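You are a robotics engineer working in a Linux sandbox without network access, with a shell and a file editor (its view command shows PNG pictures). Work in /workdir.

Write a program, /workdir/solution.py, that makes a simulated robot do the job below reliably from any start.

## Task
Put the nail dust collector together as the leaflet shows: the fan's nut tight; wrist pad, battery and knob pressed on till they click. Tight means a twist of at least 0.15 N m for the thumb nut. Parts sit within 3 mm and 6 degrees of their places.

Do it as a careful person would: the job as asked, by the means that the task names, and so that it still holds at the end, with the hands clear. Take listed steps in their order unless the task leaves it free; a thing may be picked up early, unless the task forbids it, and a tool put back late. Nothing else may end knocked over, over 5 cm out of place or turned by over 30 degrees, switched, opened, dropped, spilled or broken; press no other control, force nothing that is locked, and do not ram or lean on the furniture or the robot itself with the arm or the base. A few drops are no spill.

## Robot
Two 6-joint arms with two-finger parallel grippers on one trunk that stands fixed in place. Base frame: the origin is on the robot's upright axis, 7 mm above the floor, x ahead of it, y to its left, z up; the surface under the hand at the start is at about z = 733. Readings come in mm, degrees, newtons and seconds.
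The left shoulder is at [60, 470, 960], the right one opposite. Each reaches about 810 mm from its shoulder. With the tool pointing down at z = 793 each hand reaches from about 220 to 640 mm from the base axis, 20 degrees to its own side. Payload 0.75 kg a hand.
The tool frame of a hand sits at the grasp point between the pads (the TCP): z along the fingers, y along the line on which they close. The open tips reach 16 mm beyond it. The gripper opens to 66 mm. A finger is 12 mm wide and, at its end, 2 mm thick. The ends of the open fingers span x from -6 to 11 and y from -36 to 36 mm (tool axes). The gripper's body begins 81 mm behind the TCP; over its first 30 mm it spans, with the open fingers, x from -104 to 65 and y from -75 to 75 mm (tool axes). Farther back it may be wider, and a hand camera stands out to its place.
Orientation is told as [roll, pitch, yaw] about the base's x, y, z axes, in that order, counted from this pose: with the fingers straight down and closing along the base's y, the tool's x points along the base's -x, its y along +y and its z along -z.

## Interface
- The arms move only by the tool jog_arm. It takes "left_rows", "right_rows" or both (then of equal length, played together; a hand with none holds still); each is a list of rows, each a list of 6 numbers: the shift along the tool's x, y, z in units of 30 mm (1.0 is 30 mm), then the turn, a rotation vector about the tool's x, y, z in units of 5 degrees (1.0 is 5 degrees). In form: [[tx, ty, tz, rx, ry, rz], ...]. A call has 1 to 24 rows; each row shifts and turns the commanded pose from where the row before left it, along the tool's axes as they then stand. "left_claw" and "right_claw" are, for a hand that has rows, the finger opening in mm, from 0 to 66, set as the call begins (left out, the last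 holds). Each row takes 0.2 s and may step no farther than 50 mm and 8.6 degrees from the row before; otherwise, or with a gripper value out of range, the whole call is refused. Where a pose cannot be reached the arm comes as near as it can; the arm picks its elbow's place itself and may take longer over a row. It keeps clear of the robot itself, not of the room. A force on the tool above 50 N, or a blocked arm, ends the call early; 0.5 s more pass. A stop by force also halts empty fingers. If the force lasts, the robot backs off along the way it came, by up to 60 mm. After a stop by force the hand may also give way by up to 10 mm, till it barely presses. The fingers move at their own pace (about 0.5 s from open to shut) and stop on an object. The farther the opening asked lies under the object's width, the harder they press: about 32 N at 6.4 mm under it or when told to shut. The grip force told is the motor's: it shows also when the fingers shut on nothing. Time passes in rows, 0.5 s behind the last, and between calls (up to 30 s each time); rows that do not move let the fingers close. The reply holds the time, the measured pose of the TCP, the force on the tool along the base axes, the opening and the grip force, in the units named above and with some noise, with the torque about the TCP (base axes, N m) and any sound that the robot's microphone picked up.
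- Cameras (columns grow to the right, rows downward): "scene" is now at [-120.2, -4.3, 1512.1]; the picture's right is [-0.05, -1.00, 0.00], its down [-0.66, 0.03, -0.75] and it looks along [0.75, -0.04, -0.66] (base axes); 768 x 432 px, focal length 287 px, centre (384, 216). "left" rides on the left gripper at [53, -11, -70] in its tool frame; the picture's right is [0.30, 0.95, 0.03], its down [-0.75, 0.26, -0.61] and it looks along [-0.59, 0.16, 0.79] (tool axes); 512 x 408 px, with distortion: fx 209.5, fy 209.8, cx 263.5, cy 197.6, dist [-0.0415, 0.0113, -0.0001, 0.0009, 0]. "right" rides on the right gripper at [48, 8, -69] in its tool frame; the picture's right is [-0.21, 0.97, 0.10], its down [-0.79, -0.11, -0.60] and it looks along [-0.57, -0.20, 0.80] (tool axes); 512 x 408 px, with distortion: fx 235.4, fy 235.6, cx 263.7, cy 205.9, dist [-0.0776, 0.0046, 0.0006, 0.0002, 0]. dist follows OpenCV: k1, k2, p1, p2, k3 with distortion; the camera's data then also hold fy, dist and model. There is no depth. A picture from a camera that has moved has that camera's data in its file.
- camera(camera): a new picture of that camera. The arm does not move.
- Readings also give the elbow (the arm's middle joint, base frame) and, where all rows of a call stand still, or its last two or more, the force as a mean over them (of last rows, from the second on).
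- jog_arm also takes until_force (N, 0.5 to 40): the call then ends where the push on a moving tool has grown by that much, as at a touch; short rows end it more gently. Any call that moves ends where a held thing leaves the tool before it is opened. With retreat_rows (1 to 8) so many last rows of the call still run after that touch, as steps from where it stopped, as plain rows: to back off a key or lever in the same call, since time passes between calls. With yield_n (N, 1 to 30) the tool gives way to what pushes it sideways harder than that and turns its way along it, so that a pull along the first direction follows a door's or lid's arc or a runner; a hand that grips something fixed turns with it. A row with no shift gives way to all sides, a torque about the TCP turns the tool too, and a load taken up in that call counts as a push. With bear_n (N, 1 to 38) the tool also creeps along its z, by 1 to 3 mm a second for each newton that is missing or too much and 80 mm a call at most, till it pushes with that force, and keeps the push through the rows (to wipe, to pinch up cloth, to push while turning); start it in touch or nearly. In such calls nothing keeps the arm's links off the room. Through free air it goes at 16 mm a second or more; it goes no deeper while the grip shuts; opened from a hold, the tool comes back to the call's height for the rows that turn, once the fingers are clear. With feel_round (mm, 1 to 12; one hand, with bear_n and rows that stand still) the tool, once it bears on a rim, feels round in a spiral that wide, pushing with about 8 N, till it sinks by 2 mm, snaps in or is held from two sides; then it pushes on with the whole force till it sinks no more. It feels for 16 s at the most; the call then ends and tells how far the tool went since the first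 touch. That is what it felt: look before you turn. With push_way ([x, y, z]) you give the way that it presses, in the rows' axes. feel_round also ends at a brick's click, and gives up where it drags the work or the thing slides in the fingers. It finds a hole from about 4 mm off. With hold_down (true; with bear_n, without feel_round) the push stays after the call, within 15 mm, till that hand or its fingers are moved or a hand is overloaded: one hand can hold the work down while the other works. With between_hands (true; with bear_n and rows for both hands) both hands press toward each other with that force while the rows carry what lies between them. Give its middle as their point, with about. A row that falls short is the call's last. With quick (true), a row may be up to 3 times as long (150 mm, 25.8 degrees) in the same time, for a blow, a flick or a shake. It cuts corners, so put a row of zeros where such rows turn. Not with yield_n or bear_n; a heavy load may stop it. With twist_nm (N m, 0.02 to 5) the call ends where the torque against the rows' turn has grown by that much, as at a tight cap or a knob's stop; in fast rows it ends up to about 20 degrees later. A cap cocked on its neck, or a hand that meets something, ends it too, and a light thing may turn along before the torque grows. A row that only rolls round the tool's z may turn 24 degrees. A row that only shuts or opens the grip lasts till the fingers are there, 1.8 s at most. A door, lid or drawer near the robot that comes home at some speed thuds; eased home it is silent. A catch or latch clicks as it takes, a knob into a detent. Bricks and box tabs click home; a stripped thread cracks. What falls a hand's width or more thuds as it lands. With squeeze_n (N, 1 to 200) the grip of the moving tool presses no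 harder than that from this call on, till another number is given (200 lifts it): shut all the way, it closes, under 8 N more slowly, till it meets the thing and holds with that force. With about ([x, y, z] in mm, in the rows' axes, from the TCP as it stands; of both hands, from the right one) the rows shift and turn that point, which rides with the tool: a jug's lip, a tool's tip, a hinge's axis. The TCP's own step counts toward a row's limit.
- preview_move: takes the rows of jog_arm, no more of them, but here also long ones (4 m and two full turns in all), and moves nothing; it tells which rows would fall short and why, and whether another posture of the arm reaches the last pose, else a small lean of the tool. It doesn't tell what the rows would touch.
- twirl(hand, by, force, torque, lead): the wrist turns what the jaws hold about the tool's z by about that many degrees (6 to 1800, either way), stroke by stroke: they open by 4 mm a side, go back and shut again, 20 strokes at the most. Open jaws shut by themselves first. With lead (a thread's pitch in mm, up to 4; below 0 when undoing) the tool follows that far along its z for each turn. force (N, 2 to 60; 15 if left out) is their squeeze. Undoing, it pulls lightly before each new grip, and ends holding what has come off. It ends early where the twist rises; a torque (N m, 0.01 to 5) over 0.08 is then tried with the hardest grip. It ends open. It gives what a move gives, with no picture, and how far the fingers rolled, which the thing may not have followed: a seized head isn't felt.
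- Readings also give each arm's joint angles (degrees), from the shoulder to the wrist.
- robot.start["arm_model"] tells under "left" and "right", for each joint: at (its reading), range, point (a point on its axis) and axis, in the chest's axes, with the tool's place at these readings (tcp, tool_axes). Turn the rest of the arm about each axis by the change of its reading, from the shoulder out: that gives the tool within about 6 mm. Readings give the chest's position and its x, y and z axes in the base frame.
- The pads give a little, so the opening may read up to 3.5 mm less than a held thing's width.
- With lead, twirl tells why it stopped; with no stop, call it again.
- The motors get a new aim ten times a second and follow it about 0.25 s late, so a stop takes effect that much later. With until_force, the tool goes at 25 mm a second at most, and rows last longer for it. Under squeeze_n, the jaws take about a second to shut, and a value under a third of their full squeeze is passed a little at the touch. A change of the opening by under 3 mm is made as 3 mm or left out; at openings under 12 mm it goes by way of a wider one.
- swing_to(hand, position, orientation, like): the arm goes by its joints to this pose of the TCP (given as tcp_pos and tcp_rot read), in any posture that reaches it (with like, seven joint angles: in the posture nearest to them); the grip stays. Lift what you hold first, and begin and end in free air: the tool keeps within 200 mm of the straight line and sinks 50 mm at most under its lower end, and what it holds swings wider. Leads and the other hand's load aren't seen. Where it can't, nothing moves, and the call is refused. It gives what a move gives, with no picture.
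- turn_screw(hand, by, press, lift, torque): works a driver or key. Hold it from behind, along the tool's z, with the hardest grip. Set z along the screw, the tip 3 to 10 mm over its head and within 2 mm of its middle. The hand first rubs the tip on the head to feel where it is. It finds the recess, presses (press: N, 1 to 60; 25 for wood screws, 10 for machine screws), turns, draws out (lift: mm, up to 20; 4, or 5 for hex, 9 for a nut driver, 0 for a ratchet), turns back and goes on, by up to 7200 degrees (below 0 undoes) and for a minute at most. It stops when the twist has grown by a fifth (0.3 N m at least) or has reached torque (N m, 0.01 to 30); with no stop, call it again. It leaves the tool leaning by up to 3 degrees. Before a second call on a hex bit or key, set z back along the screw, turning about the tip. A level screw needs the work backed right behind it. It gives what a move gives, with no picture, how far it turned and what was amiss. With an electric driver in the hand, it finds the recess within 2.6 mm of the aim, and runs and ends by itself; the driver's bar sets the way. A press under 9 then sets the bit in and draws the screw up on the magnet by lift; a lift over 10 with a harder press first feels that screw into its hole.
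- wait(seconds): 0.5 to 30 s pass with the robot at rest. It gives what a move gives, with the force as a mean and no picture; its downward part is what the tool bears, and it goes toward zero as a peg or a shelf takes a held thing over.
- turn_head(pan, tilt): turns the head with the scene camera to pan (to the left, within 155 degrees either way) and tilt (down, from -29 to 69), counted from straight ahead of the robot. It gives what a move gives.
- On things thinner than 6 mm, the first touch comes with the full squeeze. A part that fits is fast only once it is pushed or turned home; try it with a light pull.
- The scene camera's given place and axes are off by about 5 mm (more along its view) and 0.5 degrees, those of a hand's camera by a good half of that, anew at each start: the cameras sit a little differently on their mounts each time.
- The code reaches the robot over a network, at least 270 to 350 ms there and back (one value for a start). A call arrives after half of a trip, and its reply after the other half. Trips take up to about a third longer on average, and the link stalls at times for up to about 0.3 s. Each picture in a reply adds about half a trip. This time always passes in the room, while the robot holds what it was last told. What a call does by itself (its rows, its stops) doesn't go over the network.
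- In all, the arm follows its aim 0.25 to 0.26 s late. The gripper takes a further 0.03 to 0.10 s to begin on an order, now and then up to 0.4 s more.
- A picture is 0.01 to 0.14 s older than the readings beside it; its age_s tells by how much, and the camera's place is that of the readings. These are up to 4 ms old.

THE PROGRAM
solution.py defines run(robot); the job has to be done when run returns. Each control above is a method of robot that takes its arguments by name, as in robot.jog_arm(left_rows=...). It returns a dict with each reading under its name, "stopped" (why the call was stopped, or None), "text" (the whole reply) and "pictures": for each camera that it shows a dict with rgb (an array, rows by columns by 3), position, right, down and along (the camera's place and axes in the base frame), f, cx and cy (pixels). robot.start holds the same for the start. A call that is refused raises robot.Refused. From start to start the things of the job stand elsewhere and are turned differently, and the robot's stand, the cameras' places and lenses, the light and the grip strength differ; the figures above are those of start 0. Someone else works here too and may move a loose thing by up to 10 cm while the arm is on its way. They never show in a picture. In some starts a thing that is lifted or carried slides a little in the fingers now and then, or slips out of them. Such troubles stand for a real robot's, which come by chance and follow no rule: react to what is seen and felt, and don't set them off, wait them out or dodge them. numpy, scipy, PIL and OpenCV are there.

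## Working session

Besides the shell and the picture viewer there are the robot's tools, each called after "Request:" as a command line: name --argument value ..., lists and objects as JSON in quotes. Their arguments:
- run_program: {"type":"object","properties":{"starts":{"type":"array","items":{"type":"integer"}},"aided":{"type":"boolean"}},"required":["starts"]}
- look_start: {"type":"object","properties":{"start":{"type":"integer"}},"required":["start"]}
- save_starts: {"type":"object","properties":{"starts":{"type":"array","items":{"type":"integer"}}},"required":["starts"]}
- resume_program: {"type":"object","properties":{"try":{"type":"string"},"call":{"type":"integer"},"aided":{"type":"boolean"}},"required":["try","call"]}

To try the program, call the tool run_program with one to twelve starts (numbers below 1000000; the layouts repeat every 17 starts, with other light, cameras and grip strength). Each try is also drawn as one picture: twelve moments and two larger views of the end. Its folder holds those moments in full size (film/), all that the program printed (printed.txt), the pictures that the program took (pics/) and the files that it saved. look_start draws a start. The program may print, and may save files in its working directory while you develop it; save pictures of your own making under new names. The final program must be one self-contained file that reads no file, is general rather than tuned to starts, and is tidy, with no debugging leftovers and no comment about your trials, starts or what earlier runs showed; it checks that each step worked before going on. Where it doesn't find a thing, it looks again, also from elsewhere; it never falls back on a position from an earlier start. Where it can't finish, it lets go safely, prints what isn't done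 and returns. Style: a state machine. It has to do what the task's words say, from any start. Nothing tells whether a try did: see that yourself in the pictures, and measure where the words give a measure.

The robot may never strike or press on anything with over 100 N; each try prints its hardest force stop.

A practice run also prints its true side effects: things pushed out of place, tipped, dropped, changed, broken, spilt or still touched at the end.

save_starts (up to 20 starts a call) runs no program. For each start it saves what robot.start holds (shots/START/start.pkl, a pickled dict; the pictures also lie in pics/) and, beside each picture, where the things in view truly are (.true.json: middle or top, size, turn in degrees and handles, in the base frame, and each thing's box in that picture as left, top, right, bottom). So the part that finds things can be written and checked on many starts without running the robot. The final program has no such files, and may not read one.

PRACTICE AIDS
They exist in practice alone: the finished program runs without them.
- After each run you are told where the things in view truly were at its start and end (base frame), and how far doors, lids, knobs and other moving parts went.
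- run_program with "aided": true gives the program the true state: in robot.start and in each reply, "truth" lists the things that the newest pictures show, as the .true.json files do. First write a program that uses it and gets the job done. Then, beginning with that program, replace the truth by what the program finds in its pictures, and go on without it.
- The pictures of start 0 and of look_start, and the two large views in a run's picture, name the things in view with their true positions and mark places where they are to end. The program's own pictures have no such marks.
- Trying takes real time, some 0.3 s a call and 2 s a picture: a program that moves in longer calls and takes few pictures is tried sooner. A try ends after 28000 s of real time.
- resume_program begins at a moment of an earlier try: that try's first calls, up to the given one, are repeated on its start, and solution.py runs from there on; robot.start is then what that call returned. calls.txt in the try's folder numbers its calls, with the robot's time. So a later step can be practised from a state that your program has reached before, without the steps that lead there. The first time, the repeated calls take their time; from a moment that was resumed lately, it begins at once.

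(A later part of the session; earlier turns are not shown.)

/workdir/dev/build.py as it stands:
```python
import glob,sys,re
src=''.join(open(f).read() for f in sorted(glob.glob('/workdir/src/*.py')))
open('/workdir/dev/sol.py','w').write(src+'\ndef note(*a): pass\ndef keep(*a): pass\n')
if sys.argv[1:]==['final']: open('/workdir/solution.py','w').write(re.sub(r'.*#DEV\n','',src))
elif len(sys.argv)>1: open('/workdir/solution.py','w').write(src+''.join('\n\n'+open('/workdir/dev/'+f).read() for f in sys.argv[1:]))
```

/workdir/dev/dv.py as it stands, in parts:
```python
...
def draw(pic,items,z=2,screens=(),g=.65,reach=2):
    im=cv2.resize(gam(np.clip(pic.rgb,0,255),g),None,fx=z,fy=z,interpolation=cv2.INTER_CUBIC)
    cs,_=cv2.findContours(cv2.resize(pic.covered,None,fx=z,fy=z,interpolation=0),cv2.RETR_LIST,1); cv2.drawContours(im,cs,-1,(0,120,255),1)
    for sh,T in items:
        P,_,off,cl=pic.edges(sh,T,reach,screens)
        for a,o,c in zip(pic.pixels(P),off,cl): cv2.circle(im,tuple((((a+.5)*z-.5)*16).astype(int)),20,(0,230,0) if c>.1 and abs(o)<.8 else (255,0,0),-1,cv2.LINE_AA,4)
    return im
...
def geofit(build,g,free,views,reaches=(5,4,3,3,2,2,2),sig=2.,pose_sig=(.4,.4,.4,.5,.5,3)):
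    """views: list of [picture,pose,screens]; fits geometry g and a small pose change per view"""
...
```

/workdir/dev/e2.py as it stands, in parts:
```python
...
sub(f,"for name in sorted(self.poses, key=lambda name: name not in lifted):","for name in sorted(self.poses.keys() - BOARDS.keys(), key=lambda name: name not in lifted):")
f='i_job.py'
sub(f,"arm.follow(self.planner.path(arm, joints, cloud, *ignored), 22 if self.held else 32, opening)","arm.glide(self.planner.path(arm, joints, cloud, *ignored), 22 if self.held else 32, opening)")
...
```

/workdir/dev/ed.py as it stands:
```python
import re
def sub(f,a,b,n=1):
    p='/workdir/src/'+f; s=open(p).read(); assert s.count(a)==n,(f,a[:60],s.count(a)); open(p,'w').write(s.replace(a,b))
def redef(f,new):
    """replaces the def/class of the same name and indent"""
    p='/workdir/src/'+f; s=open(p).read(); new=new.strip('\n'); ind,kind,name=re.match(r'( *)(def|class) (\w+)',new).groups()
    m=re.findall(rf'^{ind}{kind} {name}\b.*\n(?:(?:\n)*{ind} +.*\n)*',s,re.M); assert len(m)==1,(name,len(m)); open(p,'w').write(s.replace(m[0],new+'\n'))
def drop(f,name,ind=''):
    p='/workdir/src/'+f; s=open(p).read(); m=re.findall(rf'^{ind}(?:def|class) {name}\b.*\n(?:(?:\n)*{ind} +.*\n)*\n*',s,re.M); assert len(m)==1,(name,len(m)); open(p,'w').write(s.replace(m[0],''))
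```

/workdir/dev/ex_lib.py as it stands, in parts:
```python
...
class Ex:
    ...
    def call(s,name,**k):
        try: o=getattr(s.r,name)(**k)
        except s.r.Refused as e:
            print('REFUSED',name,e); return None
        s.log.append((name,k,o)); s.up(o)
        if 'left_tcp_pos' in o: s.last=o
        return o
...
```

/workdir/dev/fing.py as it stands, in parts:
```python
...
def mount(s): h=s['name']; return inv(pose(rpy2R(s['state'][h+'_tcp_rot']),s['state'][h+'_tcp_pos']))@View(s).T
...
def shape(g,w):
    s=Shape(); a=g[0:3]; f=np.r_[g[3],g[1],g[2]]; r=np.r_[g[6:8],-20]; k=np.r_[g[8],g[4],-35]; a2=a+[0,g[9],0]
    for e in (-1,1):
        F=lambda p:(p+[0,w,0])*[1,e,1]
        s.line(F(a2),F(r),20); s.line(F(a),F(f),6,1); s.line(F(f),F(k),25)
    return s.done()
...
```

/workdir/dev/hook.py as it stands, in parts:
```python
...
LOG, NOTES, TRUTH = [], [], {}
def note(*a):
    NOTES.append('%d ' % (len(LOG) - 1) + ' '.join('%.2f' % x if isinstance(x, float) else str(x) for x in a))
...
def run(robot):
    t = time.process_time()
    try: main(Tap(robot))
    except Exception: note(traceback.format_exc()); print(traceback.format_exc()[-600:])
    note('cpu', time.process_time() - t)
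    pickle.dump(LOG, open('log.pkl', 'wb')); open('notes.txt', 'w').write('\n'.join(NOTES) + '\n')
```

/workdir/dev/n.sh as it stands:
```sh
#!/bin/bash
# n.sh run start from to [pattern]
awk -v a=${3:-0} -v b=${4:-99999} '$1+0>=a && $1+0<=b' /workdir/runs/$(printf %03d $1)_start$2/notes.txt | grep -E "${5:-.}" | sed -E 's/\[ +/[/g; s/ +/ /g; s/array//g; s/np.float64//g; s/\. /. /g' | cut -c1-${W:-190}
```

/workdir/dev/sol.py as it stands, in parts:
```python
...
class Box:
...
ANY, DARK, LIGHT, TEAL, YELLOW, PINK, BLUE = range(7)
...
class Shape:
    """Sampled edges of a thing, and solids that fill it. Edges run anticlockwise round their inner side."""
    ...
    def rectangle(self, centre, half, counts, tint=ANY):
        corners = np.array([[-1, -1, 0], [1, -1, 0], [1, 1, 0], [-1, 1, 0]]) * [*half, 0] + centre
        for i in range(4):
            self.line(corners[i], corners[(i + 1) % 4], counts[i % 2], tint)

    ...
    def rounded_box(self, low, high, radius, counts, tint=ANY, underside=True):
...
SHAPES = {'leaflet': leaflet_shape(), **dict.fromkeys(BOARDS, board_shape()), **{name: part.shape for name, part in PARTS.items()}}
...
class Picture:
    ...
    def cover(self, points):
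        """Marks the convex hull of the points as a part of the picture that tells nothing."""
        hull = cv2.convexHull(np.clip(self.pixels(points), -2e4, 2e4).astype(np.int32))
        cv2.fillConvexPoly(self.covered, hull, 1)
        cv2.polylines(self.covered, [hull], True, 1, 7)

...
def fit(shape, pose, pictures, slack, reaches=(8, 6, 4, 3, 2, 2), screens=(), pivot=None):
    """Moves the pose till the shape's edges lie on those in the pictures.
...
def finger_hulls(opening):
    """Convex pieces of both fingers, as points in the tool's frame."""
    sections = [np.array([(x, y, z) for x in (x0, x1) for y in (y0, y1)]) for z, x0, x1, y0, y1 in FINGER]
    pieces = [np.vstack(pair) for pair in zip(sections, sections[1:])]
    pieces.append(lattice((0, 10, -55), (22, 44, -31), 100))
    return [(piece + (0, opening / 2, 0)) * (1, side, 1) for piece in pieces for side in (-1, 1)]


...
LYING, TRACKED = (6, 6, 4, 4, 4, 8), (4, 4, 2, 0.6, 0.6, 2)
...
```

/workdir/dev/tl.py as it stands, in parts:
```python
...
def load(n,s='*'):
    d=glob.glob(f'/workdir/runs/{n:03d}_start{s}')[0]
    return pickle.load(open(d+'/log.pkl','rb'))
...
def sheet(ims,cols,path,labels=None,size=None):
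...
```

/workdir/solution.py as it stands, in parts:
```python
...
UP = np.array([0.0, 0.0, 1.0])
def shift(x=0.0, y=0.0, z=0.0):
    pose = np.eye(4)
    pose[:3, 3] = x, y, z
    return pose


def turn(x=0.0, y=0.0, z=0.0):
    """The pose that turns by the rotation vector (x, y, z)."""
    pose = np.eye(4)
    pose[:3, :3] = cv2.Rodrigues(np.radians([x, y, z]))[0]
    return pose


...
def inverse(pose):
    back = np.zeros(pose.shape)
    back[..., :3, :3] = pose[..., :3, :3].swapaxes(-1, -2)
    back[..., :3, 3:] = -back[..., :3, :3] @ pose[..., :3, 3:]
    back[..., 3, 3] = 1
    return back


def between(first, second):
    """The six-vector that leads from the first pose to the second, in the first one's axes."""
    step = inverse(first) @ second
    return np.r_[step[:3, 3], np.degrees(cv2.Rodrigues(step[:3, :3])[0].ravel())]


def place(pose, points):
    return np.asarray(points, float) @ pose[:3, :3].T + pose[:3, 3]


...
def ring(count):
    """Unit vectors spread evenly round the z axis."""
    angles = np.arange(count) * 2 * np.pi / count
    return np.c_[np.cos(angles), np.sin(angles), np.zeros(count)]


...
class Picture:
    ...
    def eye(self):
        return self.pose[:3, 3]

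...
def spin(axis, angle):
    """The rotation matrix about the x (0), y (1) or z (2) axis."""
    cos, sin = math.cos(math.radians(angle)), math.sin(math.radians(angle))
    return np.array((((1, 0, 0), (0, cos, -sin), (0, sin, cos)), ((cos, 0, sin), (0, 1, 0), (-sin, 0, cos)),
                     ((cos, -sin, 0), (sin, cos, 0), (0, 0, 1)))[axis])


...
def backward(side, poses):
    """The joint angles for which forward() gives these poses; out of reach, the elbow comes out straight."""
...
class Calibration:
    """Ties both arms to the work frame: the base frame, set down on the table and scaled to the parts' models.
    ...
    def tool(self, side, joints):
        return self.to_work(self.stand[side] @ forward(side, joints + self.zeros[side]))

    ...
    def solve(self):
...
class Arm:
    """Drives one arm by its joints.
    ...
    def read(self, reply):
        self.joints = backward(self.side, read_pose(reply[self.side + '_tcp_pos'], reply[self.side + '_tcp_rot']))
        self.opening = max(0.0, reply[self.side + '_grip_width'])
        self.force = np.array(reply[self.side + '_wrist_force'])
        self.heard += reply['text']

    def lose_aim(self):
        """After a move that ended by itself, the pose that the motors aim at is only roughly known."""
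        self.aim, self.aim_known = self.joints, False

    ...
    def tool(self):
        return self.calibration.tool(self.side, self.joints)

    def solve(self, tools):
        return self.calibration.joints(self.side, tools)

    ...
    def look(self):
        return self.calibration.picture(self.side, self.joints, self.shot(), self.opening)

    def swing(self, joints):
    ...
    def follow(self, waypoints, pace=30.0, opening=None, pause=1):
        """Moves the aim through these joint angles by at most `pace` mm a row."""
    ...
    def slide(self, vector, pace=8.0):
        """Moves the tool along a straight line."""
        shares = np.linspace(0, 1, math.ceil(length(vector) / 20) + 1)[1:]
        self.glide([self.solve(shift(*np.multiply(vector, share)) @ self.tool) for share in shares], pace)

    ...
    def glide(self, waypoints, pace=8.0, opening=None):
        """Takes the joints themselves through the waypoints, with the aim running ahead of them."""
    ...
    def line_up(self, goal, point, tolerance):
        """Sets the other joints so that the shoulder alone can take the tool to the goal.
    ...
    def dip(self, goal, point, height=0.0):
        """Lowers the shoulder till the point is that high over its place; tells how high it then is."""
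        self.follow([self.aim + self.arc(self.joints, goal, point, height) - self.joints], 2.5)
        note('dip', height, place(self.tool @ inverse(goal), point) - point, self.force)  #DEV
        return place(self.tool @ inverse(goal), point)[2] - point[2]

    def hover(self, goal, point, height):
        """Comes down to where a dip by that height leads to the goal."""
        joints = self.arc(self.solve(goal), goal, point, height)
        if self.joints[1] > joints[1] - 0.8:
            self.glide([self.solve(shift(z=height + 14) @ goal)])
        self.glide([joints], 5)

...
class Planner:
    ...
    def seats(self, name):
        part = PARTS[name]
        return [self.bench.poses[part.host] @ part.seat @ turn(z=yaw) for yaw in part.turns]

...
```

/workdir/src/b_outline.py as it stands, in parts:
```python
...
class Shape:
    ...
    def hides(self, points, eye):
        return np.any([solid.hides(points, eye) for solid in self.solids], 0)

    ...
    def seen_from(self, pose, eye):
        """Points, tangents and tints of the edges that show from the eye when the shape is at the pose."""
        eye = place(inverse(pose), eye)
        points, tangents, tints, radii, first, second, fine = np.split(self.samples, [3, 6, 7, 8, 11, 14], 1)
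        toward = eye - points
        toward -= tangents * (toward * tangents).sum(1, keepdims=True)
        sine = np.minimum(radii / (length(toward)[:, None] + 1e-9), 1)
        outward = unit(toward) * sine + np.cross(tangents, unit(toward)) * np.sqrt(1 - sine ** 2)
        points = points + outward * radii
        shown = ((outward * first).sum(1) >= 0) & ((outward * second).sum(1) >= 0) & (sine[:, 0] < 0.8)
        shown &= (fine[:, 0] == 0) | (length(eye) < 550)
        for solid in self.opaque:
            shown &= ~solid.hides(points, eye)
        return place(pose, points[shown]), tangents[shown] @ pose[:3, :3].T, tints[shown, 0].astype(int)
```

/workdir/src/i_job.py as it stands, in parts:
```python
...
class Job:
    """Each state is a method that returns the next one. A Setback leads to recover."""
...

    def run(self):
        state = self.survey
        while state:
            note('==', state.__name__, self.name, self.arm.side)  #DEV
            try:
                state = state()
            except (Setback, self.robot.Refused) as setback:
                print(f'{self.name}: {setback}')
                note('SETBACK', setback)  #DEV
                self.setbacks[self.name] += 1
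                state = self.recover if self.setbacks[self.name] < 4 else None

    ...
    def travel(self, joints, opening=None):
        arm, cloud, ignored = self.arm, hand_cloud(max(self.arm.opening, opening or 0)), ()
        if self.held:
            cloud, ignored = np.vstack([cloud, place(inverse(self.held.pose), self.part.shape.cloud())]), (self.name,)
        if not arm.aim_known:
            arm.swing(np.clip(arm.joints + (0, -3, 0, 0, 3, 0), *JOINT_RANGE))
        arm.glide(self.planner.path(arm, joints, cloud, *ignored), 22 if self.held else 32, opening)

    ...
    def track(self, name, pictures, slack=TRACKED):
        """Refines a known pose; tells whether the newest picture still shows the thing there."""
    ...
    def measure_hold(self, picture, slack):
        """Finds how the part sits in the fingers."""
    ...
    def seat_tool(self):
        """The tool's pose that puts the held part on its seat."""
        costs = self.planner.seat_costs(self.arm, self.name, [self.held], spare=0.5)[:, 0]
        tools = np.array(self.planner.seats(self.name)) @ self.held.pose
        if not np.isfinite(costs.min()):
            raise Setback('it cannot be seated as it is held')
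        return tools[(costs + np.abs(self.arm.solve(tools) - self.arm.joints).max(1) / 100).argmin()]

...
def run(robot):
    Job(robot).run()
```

View /workdir/pics/a.png

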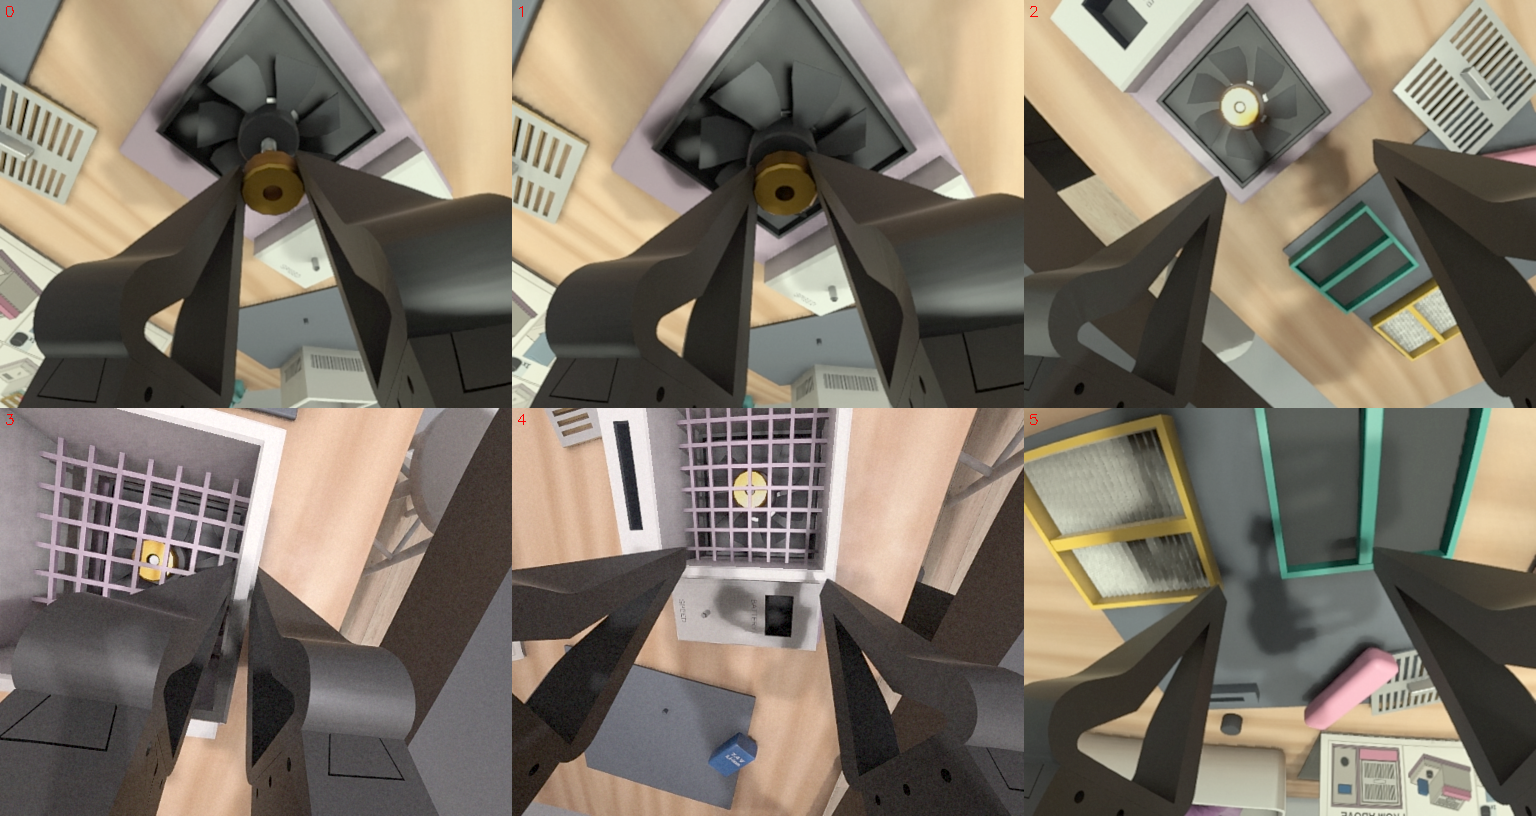

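```bash
cd /workdir/dev && cat > t_rep.py <<'E'
def run(robot):
    c = Calibration(robot.start); a = Arm(robot, 'left', c); Arm(robot, 'right', c).swing(Arm(robot, 'right', c).home)
    rng = np.random.default_rng(1); q0 = backward('left', shift(430, 100, 930) @ turn(y=165)); a.swing(q0 - (0, 4, 0, 0, 0, 0)); a.follow([q0])
    W = np.array([0, 0, 0, 1, 1, 1]); B = np.array([1, 0, -1.6, 0, 0, 0]); S = np.array([0, -1, 0, 0, 0, 0])
    for name, up, prof in (('w1', W, (1, 1, 0)), ('w1.5', W * 1.5, (1, 1, 0)), ('w2.2', W * 2.2, (1, 1, 0)), ('w3.5', W * 3.5, (1, 1, 0)), ('w2.2 nopause', W * 2.2, (1, 0)),
                           ('w2 over', W * 2, (1, 1, -.3, 0)), ('w2 ramp', W * 2, (1, 1, .5, 0)), ('b.8', B * .8, (1, 1, 0)), ('b1.4', B * 1.4, (1, 1, 0)), ('b1.4 ramp', B * 1.4, (1, 1, .5, 0)),
                           ('s3.5', S * 3.5, (1, 1, 0)), ('s3.5 r', S * 3.5, (1, 1, .4, 0)), ('s4 slow', S * 4, (1, 1, .5, .35, .22, .1, 0))):
        E = []; D = []
        for i in range(10):
            q = q0 + rng.uniform(-.35, .35, 6) * (up != 0); before = a.joints
            a.follow([q + up * s for s in prof], 45); E.append(a.joints - q); D.append(a.joints - before)
        note(name, 'mean', np.mean(E, 0) * 10, 'sd', np.std(E, 0) * 10, 'others', np.abs(D)[1:].max(0) * 10 * (up == 0))
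E
python build.py t_rep.py hook.py && python -c "import ast;ast.parse(open('/workdir/solution.py').read())"; python - <<'E'
from dv import *
L=load(11,7); cam,poses=L[212][2]['marks'][0]
for k,T in poses.items(): print(k,between(np.eye(4),T))
print(between(np.eye(4),L[217][2]['marks'][0][1]['teal filter']))
E
```

```text
base [ 370.69 -105.11   -2.15    0.79   -0.18  100.79]
rotor [ 366.77 -145.29   19.29    0.48    0.52  -19.21]
nut [ 366.91 -145.48   38.49    0.79   -0.18  100.79]
duct [ 378.03 -143.09   14.53    0.79   -0.18  100.79]
leaflet [784.82 -94.5    1.03   0.    -0.01 -89.93]
yellow filter [ 424.23 -487.22    2.     -0.      0.    103.81]
teal filter [ 380.06 -343.91    2.     -0.      0.01   13.46]
pad [ 560.86 -313.63    2.      0.     -0.    161.44]
battery [ 354.51  214.16   13.6   -30.02 -110.09  110.09]
grille [ 542.2  -469.92    2.     -0.     -0.    103.85]
knob [ 676.73 -422.02    2.      0.      0.      0.  ]
left board [462.54 218.81  -0.     0.    -0.02 -88.93]
right board [ 489.08 -395.25    0.      0.     -0.02  -76.34]
[ 384.54 -342.61   -1.29    2.68    0.45   14.29]
```

Request:
run_program --starts '[3]' --aided true

```text
start 3: the program ran to its end; ended at 231 s after 133 calls; force stops 0; side effects: none; picture: runs/012_start3/film.png
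truly, at the start (base frame, mm): dust collector base middle [443.0, -115.0, 770.0], turned 3.0 degrees; black fan rotor middle [472.0, 108.0, 759.0], turned 43.0 degrees; white fan duct middle [520.0, 298.0, 787.0], turned -117.0 degrees; teal carbon filter middle [411.0, -445.0, 757.0], turned 9.0 degrees; yellow pleated filter middle [517.0, -273.0, 757.0], turned 98.0 degrees; metal grille middle [407.0, -315.0, 757.0], turned -174.0 degrees; thumb nut middle [318.0, 83.0, 756.0], turned -83.0 degrees; pink wrist pad middle [569.0, -411.0, 767.0], turned 100.0 degrees; blue battery pack middle [351.0, 178.0, 761.0], turned -177.0 degrees; black speed knob middle [512.0, -436.0, 758.0], turned 179.0 degrees; duct board middle [392.0, 202.0, 751.0], turned -86.0 degrees; filter board middle [462.0, -363.0, 753.0], turned -81.0 degrees; leaflet middle [715.0, -21.0, 877.0], turned -84.0 degrees
truly, at the end (base frame, mm): dust collector base middle [443.0, -115.0, 770.0], turned 3.0 degrees; black fan rotor middle [472.0, 108.0, 759.0], turned 43.0 degrees; white fan duct middle [520.0, 298.0, 787.0], turned -117.0 degrees; teal carbon filter middle [411.0, -445.0, 757.0], turned 9.0 degrees; yellow pleated filter middle [517.0, -273.0, 757.0], turned 98.0 degrees; metal grille middle [407.0, -315.0, 757.0], turned -174.0 degrees; thumb nut middle [318.0, 83.0, 756.0], turned -83.0 degrees; pink wrist pad middle [569.0, -411.0, 767.0], turned 100.0 degrees; blue battery pack middle [351.0, 178.0, 761.0], turned -177.0 degrees; black speed knob middle [512.0, -436.0, 758.0], turned 179.0 degrees; duct board middle [392.0, 202.0, 751.0], turned -86.0 degrees; leaflet middle [715.0, -21.0, 877.0], turned -84.0 degrees; filter board middle [462.0, -363.0, 753.0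], turned -81.0 degrees; teal towel middle [699.0, 395.0, 773.0], its own corners [[667.0, 521.0, 745.0], [714.0, 384.0, 745.0], [808.0, 318.0, 745.0], [672.0, 455.0, 809.0]], 17% lying open
```

```bash
cd /workdir/dev && ./n.sh 12 3; cat > mk.py <<'E'
"""mk.py run start call... : pictures with marks"""
from dv import *
import sys
def marked(L,i,z=2):
    while L[i][0]!='camera': i-=1
    S=L[i][2]['pictures'][L[i][1]['camera']]; M=L[i][2].get('marks',[]); poses={}
    for cam,p in M: poses.update(p)
    return draw(Picture(S,M[-1][0] if M else np.eye(4)),[(SHAPES[k],T) for k,T in poses.items()],z)
if __name__=='__main__':
    L=load(int(sys.argv[1]),sys.argv[2]); I=[int(x) for x in sys.argv[3:]]
    sheet([marked(L,i) for i in I],2 if len(I) in(2,4) else min(3,len(I)),'a.png',I,(512,408) if len(I)>4 or len(I)==3 else (640,510))
E
python mk.py 11 7 162 209 215 217; ./n.sh 11 7 160 217 "track|recog"
```

```text
13 w1 mean [0.1 4.7 1.7 0.6 4.8 3. ] sd [0.7 0.7 1.4 0.8 1.7 1.7] others [0.7 1.9 3.3 0. 0. 0. ]
23 w1.5 mean [0.9 5.3 3.1 0.5 3.7 2.1] sd [0.2 0.2 0.7 1. 2.5 1.5] others [0.7 0.4 1.7 0. 0. 0. ]
33 w2.2 mean [0.1 5.5 3.7 0.9 2.6 1.6] sd [0.5 0.2 1.3 1.3 2.3 1.5] others [1. 0.6 4.3 0. 0. 0. ]
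43 w3.5 mean [-0.4 5.5 5.3 0.7 2.8 0.7] sd [0.7 0.3 1.7 1.2 2.4 1.8] others [1.8 0.8 4.8 0. 0. 0. ]
53 w2.2 nopause mean [-0. 5.4 6.7 1. 3.2 0.8] sd [0.7 0.2 1.6 1.2 2.1 1.6] others [1.8 0.6 4.3 0. 0. 0. ]
63 w2 over mean [-0. 5.9 3.8 -0.7 -0.2 -1. ] sd [0.5 0.5 1.6 1. 1.2 1.2] others [0.6 0.9 4. 0. 0. 0. ]
73 w2 ramp mean [-0.6 6.2 6.8 1.4 2.5 1.5] sd [0.5 0.4 2. 1.6 2. 2.1] others [1.2 0.8 2.8 0. 0. 0. ]
83 b.8 mean [1.3 6.2 5.3 -0.2 0.3 -1. ] sd [0.8 0.2 1.7 0.6 0.5 0.8] others [0. 0.5 0. 1.5 1.6 2.8]
93 b1.4 mean [-0.1 6.2 2.5 0.9 0.2 -2.4] sd [1. 0.4 2.6 1.1 1.1 1.3] others [0. 0.8 0. 3. 3.5 4. ]
103 b1.4 ramp mean [0.2 6.3 2. 0.6 0.9 -1.8] sd [0.7 0.3 4. 0.6 2.2 1. ] others [0. 0.9 0. 2.2 4.6 3.2]
113 s3.5 mean [-1.4 0.4 3.8 0.7 2.4 -2.2] sd [1.2 2. 2.3 0.5 2.4 1.3] others [3.6 0. 6.1 1.6 4.8 3.4]
123 s3.5 r mean [-2.5 -1.4 7.7 1.3 -0.3 -3.8] sd [1.1 1.7 2.2 0.6 1.4 1.1] others [1.9 0. 4.2 1.9 5. 2.5]
133 s4 slow mean [-2.1 -4.6 10.6 1.6 -2. -3.7] sd [1. 1.8 2.2 0.8 1.6 1.4] others [2.9 0. 4. 2.6 3.6 3.8]
133 cpu 0.35
162 track base 0.84 187 new 0.83 187 [1.2 -0.3 0. 0.1 0.2 -6.8] [-0. 0. 0. 0. 0. -0.]
167 recognise duct 0.96 0.96 286 [497.1 345.2 4.8 -0.4 -0.4 140.2] moved 6.10
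169 track duct 0.92 541 new 0.98 256 [0.9 0.5 0.5 0.3 -0.7 0.1] [-0.1 0.2 0.1 -0.1 0.3 -0. ]
172 track duct 0.81 695 new 0.97 159 [-0.1 0.1 0.2 -0.2 0.1 -0.1] [0.4 0.3 -0.5 0.2 0.2 0. ]
177 track duct 0.86 545 new 0.94 131 [-0. 0.1 -0.6 0.1 0.4 -0.1] [0. 0.1 -0. 0.1 -0. 0. ]
182 track duct 0.94 414 new 0.94 126 [0.1 0.2 -0. 0.1 0.2 0.1] [-0. -0.1 -0.1 -0.1 0. 0.1]
187 track base 0.72 114 new 0.74 115 [0.8 0.3 -0.3 -0. -0.2 0. ] [0. 0. 0. 0. -0.1 0. ]
190 track base 0.59 160 new 0.83 60 [-0.1 0.2 -0.1 0.1 -0.1 -0.1] [-1.2 0.2 0.3 0. 0.2 -0. ]
209 track base 0.72 125 new 0.80 125 [-3.3 0.1 -1.9 0.2 -0.4 -0.4] [0.1 0. -0.3 0.1 -0.2 0. ]
215 recognise teal filter 0.65 0.65 204 [384.4 -342.1 -1.7 0.1 0.1 14.1] moved 4.70
217 track teal filter 0.44 323 new 0.60 119 [0. -0.5 0.4 2.6 0. 0.2] [0.3 -0.1 0.2 -0.1 0. -0. ]
```

View /workdir/pics/a.png

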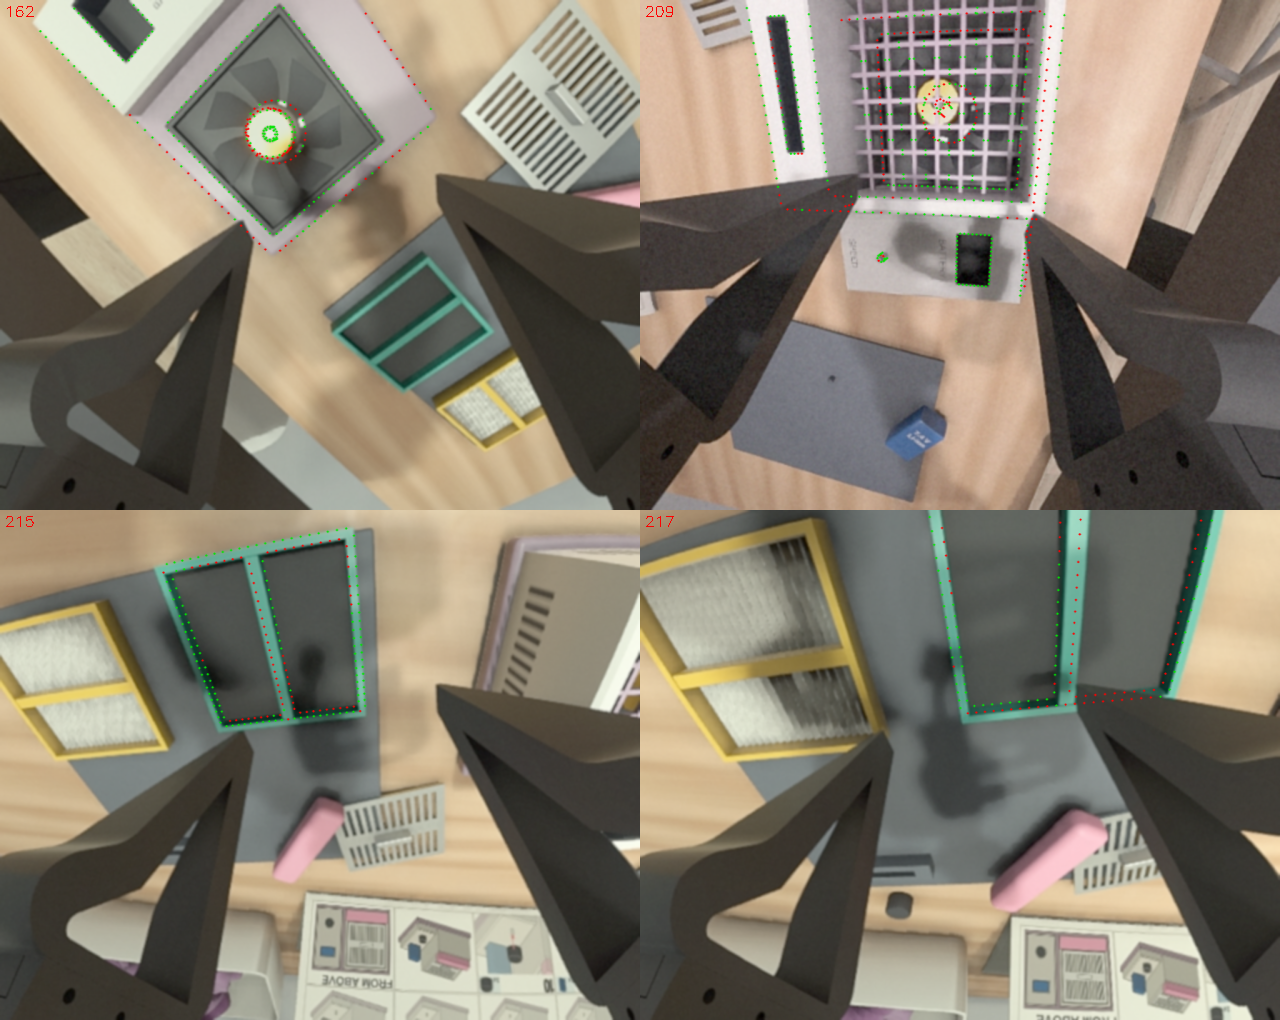

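```bash
cd /workdir/dev && cat >> hook.py <<'E'
import io, zlib
STATES = {}
class P(pickle.Pickler):
    def persistent_id(s, o):
        if isinstance(o, Tap): return 'robot'
        if isinstance(o, type) and globals().get(o.__name__) is o: return o.__name__
        if isinstance(o, np.ndarray) and o.ndim == 3 and o.shape[0] > 400 and o.shape[1] > 400: return 'rgb'
def snapshot(job, state):
    b = io.BytesIO(); P(b).dump((job, state.__name__, TRUTH)); STATES[len(LOG) - 1, state.__name__] = zlib.compress(b.getvalue(), 1)
def restore(robot, folder, call, state):
    class U(pickle.Unpickler):
        def persistent_load(s, i): return robot if i == 'robot' else None if i == 'rgb' else globals()[i]
    job, state, truth = U(io.BytesIO(zlib.decompress(pickle.load(open(f'/workdir/runs/{folder}/states.pkl', 'rb'))[call, state]))).load()
    TRUTH.update(truth); job.pictures = []
    return job
E
sed -i "s|pickle.dump(LOG, open('log.pkl', 'wb'));|pickle.dump(LOG, open('log.pkl', 'wb')); pickle.dump(STATES, open('states.pkl', 'wb'));|" hook.py
cat > e3.py <<'E'
from ed import *
sub('i_job.py','''    def run(self):
        state = self.survey
''','''    def run(self, state):
''')
sub('i_job.py',"self.name, self.arm.side)  #DEV","self.name, self.arm.side); snapshot(self, state)  #DEV")
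sub('i_job.py',"    Job(robot).run()","    job = Job(robot)\n    job.run(job.survey)")
sub('b_outline.py',"shown &= ~solid.hides(points, eye)","shown &= ~solid.hides(points + 0.45 * outward * radii, eye)")
E
python e3.py; cat > t_ins.py <<'E'
def insert(self):
    arm, part = self.arm, self.part
    def foot(): return place(arm.tool @ inverse(self.held.pose), (0, 0, 0)) - self.planner.seats(self.name)[0][:3, 3] - UP * part.entry
    self.travel(arm.solve(shift(z=part.entry + 35) @ self.seat_tool()))
    for method, r, ang in [(m, r, a) for r, a in ((0, 0), (1.2, 0), (1.2, 120), (1.2, 240), (2.2, 60), (2.2, 180), (2.2, 300)) for m in ('feel', 'wig')]:
        arm.glide([arm.solve(shift(z=part.entry + 20) @ self.seat_tool())])
        self.pictures = [arm.look()]
        self.measure_hold(self.pictures[-1], (2, 1, 2, 2, 3, 2)); self.track(part.host, self.pictures, (4, 4, .05, .02, .02, 2))
        entry = shift(*spin(2, ang)[:, 0] * r + UP * part.entry) @ self.seat_tool()
        point = (entry @ inverse(self.held.pose))[:3, 3]
        arm.hover(entry, point, 14); arm.line_up(entry, point, (0.7, 1.5, 10)); arm.dip(entry, point, -4)
        note('TRY', method, r, ang, foot(), arm.force)
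        if foot()[2] > -2.5:
            if method == 'feel':
                o = self.robot.jog_arm(**{arm.side + '_rows': [[0] * 6] * 3}, bear_n=6, feel_round=4, push_way=(-arm.tool[2, :3]).tolist()); arm.read(o); arm.lose_aim()
                note('  FEEL', foot(), arm.force, o['text'].split('head pan')[1][20:].replace('\n', ' | '))
            else:
                start = self.calibration.tool(arm.side, arm.aim); base = arm.aim
                for radius in (2, 3, 4, 5):
                    arm.follow([base + np.r_[0, 0, 0, v[:2] * radius / 3.9, 0] for v in ring(8)] + [base], 10)
                    note('  WIG', radius, foot(), arm.force)
                    if foot()[2] < -2.5: break
        arm.slide((25 - foot()[2]) * UP, 4)
        if not arm.aim_known: arm.swing(arm.solve(shift(z=part.entry + 50) @ self.seat_tool()))
Job.insert = insert
E
python build.py t_ins.py hook.py && python -c "import ast;ast.parse(open('/workdir/solution.py').read())"
```

```text
(no output)
```

Request:
run_program --starts '[3]' --aided true

```text
start 3: the program ran to its end; ended at 562 s after 214 calls; force stops 0; side effects: dc fan is still touched; picture: runs/013_start3/film.png
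truly, at the start (base frame, mm): dust collector base middle [443.0, -115.0, 770.0], turned 3.0 degrees; black fan rotor middle [472.0, 108.0, 759.0], turned 43.0 degrees; white fan duct middle [520.0, 298.0, 787.0], turned -117.0 degrees; teal carbon filter middle [411.0, -445.0, 757.0], turned 9.0 degrees; yellow pleated filter middle [517.0, -273.0, 757.0], turned 98.0 degrees; metal grille middle [407.0, -315.0, 757.0], turned -174.0 degrees; thumb nut middle [318.0, 83.0, 756.0], turned -83.0 degrees; pink wrist pad middle [569.0, -411.0, 767.0], turned 100.0 degrees; blue battery pack middle [351.0, 178.0, 761.0], turned -177.0 degrees; black speed knob middle [512.0, -436.0, 758.0], turned 179.0 degrees; duct board middle [392.0, 202.0, 751.0], turned -86.0 degrees; filter board middle [462.0, -363.0, 753.0], turned -81.0 degrees; leaflet middle [715.0, -21.0, 877.0], turned -84.0 degrees
truly, at the end (base frame, mm): dust collector base middle [447.0, -131.0, 770.0], turned 10.0 degrees; black fan rotor middle [411.0, -134.0, 831.0], turned -21.0 degrees; white fan duct middle [520.0, 298.0, 787.0], turned -117.0 degrees; teal carbon filter middle [411.0, -445.0, 757.0], turned 9.0 degrees; yellow pleated filter middle [517.0, -273.0, 757.0], turned 98.0 degrees; metal grille middle [407.0, -315.0, 757.0], turned -174.0 degrees; thumb nut middle [318.0, 83.0, 756.0], turned -83.0 degrees; pink wrist pad middle [569.0, -411.0, 767.0], turned 100.0 degrees; blue battery pack middle [351.0, 178.0, 761.0], turned -177.0 degrees; black speed knob middle [512.0, -436.0, 758.0], turned 179.0 degrees; filter board middle [462.0, -363.0, 753.0], turned -81.0 degrees; leaflet middle [715.0, -21.0, 877.0], turned -84.0 degrees; duct board middle [392.0, 202.0, 751.0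], turned -86.0 degrees
```

```bash
cd /workdir/dev && W=300 ./n.sh 13 3 50 999 "TRY|FEEL|WIG|hold|track|SETB" | sed -E 's/ new [0-9.]+ [0-9]+//; s/(track.*\]) \[.*/\1/'
```

```text
52 track rotor 0.81 422 [-0. 0.1 0.2 0.1 0.1 0.1]
58 hold 0.79 112 [-0.4 -0.5 0.4 0.1 -0.3 0.1] w 31.10
60 hold 0.74 112 [0. -0.1 -0. -0.1 0. -0.1] w 31.10
60 track base 0.78 182 [0.1 -0.3 0.3 0. 0.1 0.1]
63 hold 0.76 112 [-0. 0. 0. 0. -0. -0.] w 31.10
63 track base 0.66 133 [-0.2 0.3 0. 0. 0. -0.1]
68 TRY feel 0 0 [-0.9 1.2 -0.4] [-2.2 3.1 0.9]
69 FEEL [0.6 -3.8 -32. ] [-0.9 -7.6 10.1] 
74 hold 0.73 110 [-0.6 1.2 -1.4 3.7 3.9 -5.7] w 30.10
74 track base 0.64 132 [1.5 -1.1 0. -0. 0. 0.4]
78 TRY wig 0 0 [-1.6 -0. -0.5] [0. -0.9 1.4]
79 WIG 2 [-0.4 0.3 -3.8] [-1. 3.6 0.2]
82 hold 0.85 110 [-0. 0.1 -0.2 0.4 0.3 -0.5] w 30.10
82 track base 0.69 147 [-0. -0.1 -0. -0. 0. 0.1]
87 TRY feel 1.20 0 [1.2 -1. -0.7] [-0.5 3.2 1. ]
88 FEEL [1.2 -2.1 -13.8] [-3.7 2.9 1.8] | stopped in row 3 (left hand): it sank and bears again, or is held from two sides; the commanded pose is now the measured one
92 hold 0.80 108 [-1. 0. 0.1 -0.3 5.2 -0.2] w 30.10
92 track base 0.71 150 [1.6 -3.9 0. -0. 0. 1.2]
98 TRY wig 1.20 0 [0.8 -0.1 -1.9] [-1. 2.6 1.2]
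99 WIG 2 [-0. -0.8 -4. ] [-2.2 2.4 1.7]
102 hold 0.81 108 [-0.1 -0.1 -0. 0. 0.3 -0.1] w 30.10
102 track base 0.79 154 [-0.3 0.1 -0. 0. 0. 0. ]
109 TRY feel 1.20 120 [-2.6 2.2 -0.5] [-1.1 0.5 1.7]
110 FEEL [-0.9 0.6 -31.7] [-0.3 1.1 -0.7] | stopped in row 3 (left hand): it sank and bears again, or is held from two sides; the commanded pose is now the measured one
115 hold 0.81 108 [-0.2 -0. 0.1 -0.2 0.8 0.1] w 30.10
115 track base 0.72 155 [-1.1 -1.8 -0. -0. 0. 0.7]
123 TRY wig 1.20 120 [-1.3 0.5 -1. ] [-1.8 3.4 2. ]
124 WIG 2 [0.6 0.6 -1.6] [-0.3 0.6 1.6]
125 WIG 3 [-0.2 0.6 -2.1] [-0.9 4.3 1.4]
126 WIG 4 [-0.3 -1. -1.1] [-0.3 2.6 0.3]
127 WIG 5 [1.2 -0.7 -0.2] [-1.2 2.5 5.1]
130 hold 0.82 109 [0.7 0.1 0.1 0.3 -3.8 -0. ] w 30.10
130 track base 0.79 152 [0. 0.5 -0. 0. 0. -0.2]
137 TRY feel 1.20 240 [-0.2 -1.6 0.6] [-0.4 1.9 0.7]
138 FEEL [0.5 -2.1 -31.7] [-2. 2.4 1.5] | stopped in row 3 (left hand): it sank and bears again, or is held from two sides; the commanded pose is now the measured one
143 hold 0.81 109 [-0. -0.1 0.2 -0.3 0.5 -0.2] w 30.10
143 track base 0.74 149 [0.8 -3.8 -0. -0. 0. 1.4]
145 TRY wig 1.20 240 [-1.1 -3.9 -0.3] [-1.8 3.4 2.9]
146 WIG 2 [0.5 -3.8 -0.2] [-3.6 5.8 1.7]
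147 WIG 3 [1. -4.2 -0.5] [-4.4 8.2 1.5]
148 WIG 4 [2.8 -5.4 -0.4] [0.5 0.5 5.3]
149 WIG 5 [0.3 -5.6 -2.3] [-0.8 1.3 1. ]
152 hold 0.78 108 [-0.1 0. 0.1 0. 0.3 0.1] w 30.10
152 track base 0.73 150 [-0.1 -3.3 -0. -0. 0. 1.3]
157 TRY feel 2.20 60 [-0.4 1.4 -0.4] [-3. 7.1 0.5]
158 FEEL [1.7 -0.6 -33. ] [0.1 -1.5 11.1] 
163 hold 0.79 108 [-1. -0.2 1.1 -0.4 1.2 -0.3] w 30.10
163 track base 0.71 149 [0.6 -0.6 0. -0. -0. 0.1]
167 TRY wig 2.20 60 [2. 1.8 -0.3] [-2.9 6.2 2.7]
168 WIG 2 [4.5 1.5 -0.2] [1.2 -0.8 0.8]
169 WIG 3 [4.1 1.6 -0.4] [0.7 -2.1 6.1]
170 WIG 4 [4.8 1.8 -0.3] [-1.4 4. 2.9]
171 WIG 5 [5. -0.5 -0.4] [0.7 1.3 8.5]
174 hold 0.81 108 [-0.1 0. 0.1 0. 0.1 -0. ] w 30.10
174 track base 0.75 153 [-0. 0.4 0. 0. -0. -0. ]
177 TRY feel 2.20 180 [-3.3 -0.5 -0.3] [-3.1 4.1 4.1]
178 FEEL [-0.4 -0. -31.7] [-2.2 2.6 2.8] | stopped in row 3 (left hand): it sank and bears again, or is held from two sides; the commanded pose is now the measured one
183 hold 0.80 109 [0.1 -0. 0.1 -0.1 -0.5 0.1] w 30.10
183 track base 0.75 153 [0.3 -1.4 0. -0. 0. 0.6]
187 TRY wig 2.20 180 [-2.7 -0.8 1.2] [-2.7 5.4 4.7]
188 WIG 2 [-1.8 -1.4 1.3] [-2.2 3.8 2.1]
189 WIG 3 [-0.6 -0.3 -0.5] [-0.3 2.4 2.6]
190 WIG 4 [-0.5 0.1 -1.3] [-0.2 2.9 1.7]
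191 WIG 5 [-0.9 -0.4 -3. ] [-0.2 2.4 1.3]
194 hold 0.80 109 [0.6 0.3 -0.6 0.9 -0.6 0.4] w 30.10
194 track base 0.76 152 [-0.4 0.2 -0. -0. 0. -0. ]
201 TRY feel 2.20 300 [1. -2. 0.8] [-2.8 5.2 1.7]
202 FEEL [0.1 -0.9 -31. ] [-0.2 1.3 0.1] | stopped in row 3 (left hand): it sank and bears again, or is held from two sides; the commanded pose is now the measured one
207 hold 0.78 108 [-0.1 -0.1 -0.1 -0. 0.9 0. ] w 30.10
207 track base 0.75 153 [-0.1 -2.1 -0. -0. 0. 0.7]
209 TRY wig 2.20 300 [2.6 -5.9 1.2] [1. -1.5 0.6]
210 WIG 2 [1.9 -6.6 0.7] [0.5 0.4 0.7]
211 WIG 3 [1.1 -5.9 0.3] [-2.4 4.8 0. ]
212 WIG 4 [2.2 -6.4 -0.2] [-1. 4.2 3.2]
213 WIG 5 [3.6 -6.8 1.3] [-0.1 -0.6 1. ]
```

```bash
cd /workdir/dev && cat > q4.py <<'E'
from dv import *
def build(tint):
    def f(o=52.1,h=15.4,i=48,rib=3.7,m=6):
        shape=Shape(Box((-o,-o,0),(o,o,m)),Box((-o,-rib,0),(o,rib,h)),Box((-o,i,0),(o,o,h)),Box((-o,-o,0),(o,-i,h)),Box((i,-o,0),(o,o,h)),Box((-o,-o,0),(-i,o,h)))
        shape.rounded_box((-o,-o,.5),(o,o,h),0.1,(22,22,2),tint)
        for side in (-1,1):
            shape.rectangle((0,(i+rib)/2*side,m),(-i,(i-rib)/2),(16,7),tint)
            shape.rectangle((0,(i+rib)/2*side,h),(i,(i-rib)/2),(20,9))
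        return shape
    return f
L=load(11,7); ims=[]
for name,tint,T0 in (('teal filter',TEAL,shift(384.4,-342.1,5.5)@turn(z=14.1)),('yellow filter',YELLOW,shift(428,-485,5.5)@turn(z=103.8))):
    P=[]
    for i in (215,217,221,223):
        side=L[i][1]['camera']; S=L[i][2]['pictures'][side]; cam=L[i][2]['marks'][0][0]; p=Picture(S,cam); c=Calibration(L[0][2])
        for h in finger_hulls(66): p.cover(place(cam@inverse(c.mount[side]),h))
        P.append(p)
    sh=build(tint)()
    for z in (-5,-3,0,4):
        m=fit(sh,shift(z=z)@T0,P[:1],LYING,(10,8,6,4,3,2,2)); print(z,round(m.share,2),between(np.eye(4),m.pose))
    m=fit(sh,T0,P,(6,6,.1,.1,.1,5),(10,8,6,4,3,2,2)); V=[[p,m.pose,()] for p in P]
    g=geofit(build(tint),dict(o=52.1,h=15.4,i=48,rib=3.7,m=6),['o','h','i','rib','m'],V)
    ims.append(draw(P[1],[(build(tint)(**g),V[1][1])])[:420])
sheet(ims,1,'a.png')
E
python build.py && python q4.py
```

```text
-5 0.91 [ 384.65 -342.52    5.51   -0.12    0.04   14.15]
-3 0.91 [ 384.64 -342.51    5.53   -0.11    0.06   14.15]
0 0.91 [ 384.63 -342.51    5.56   -0.09    0.08   14.15]
4 0.91 [ 384.62 -342.5     5.6    -0.06    0.11   14.15]
[0.91 0.85 0.91 0.89] o=52.0, h=15.7, i=47.9, rib=3.7, m=6.2
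-5 0.76 [ 429.99 -481.31    3.83   -1.16   -0.45  103.15]
-3 0.85 [ 430.87 -484.38    3.53    0.     -1.77  103.65]
0 0.84 [ 430.82 -484.32    3.62    0.01   -1.75  103.65]
4 0.84 [ 430.75 -484.22    3.74    0.08   -1.73  103.66]
[1.   0.93 1.   0.94] o=52.0, h=14.9, i=48.1, rib=3.7, m=3.6
```

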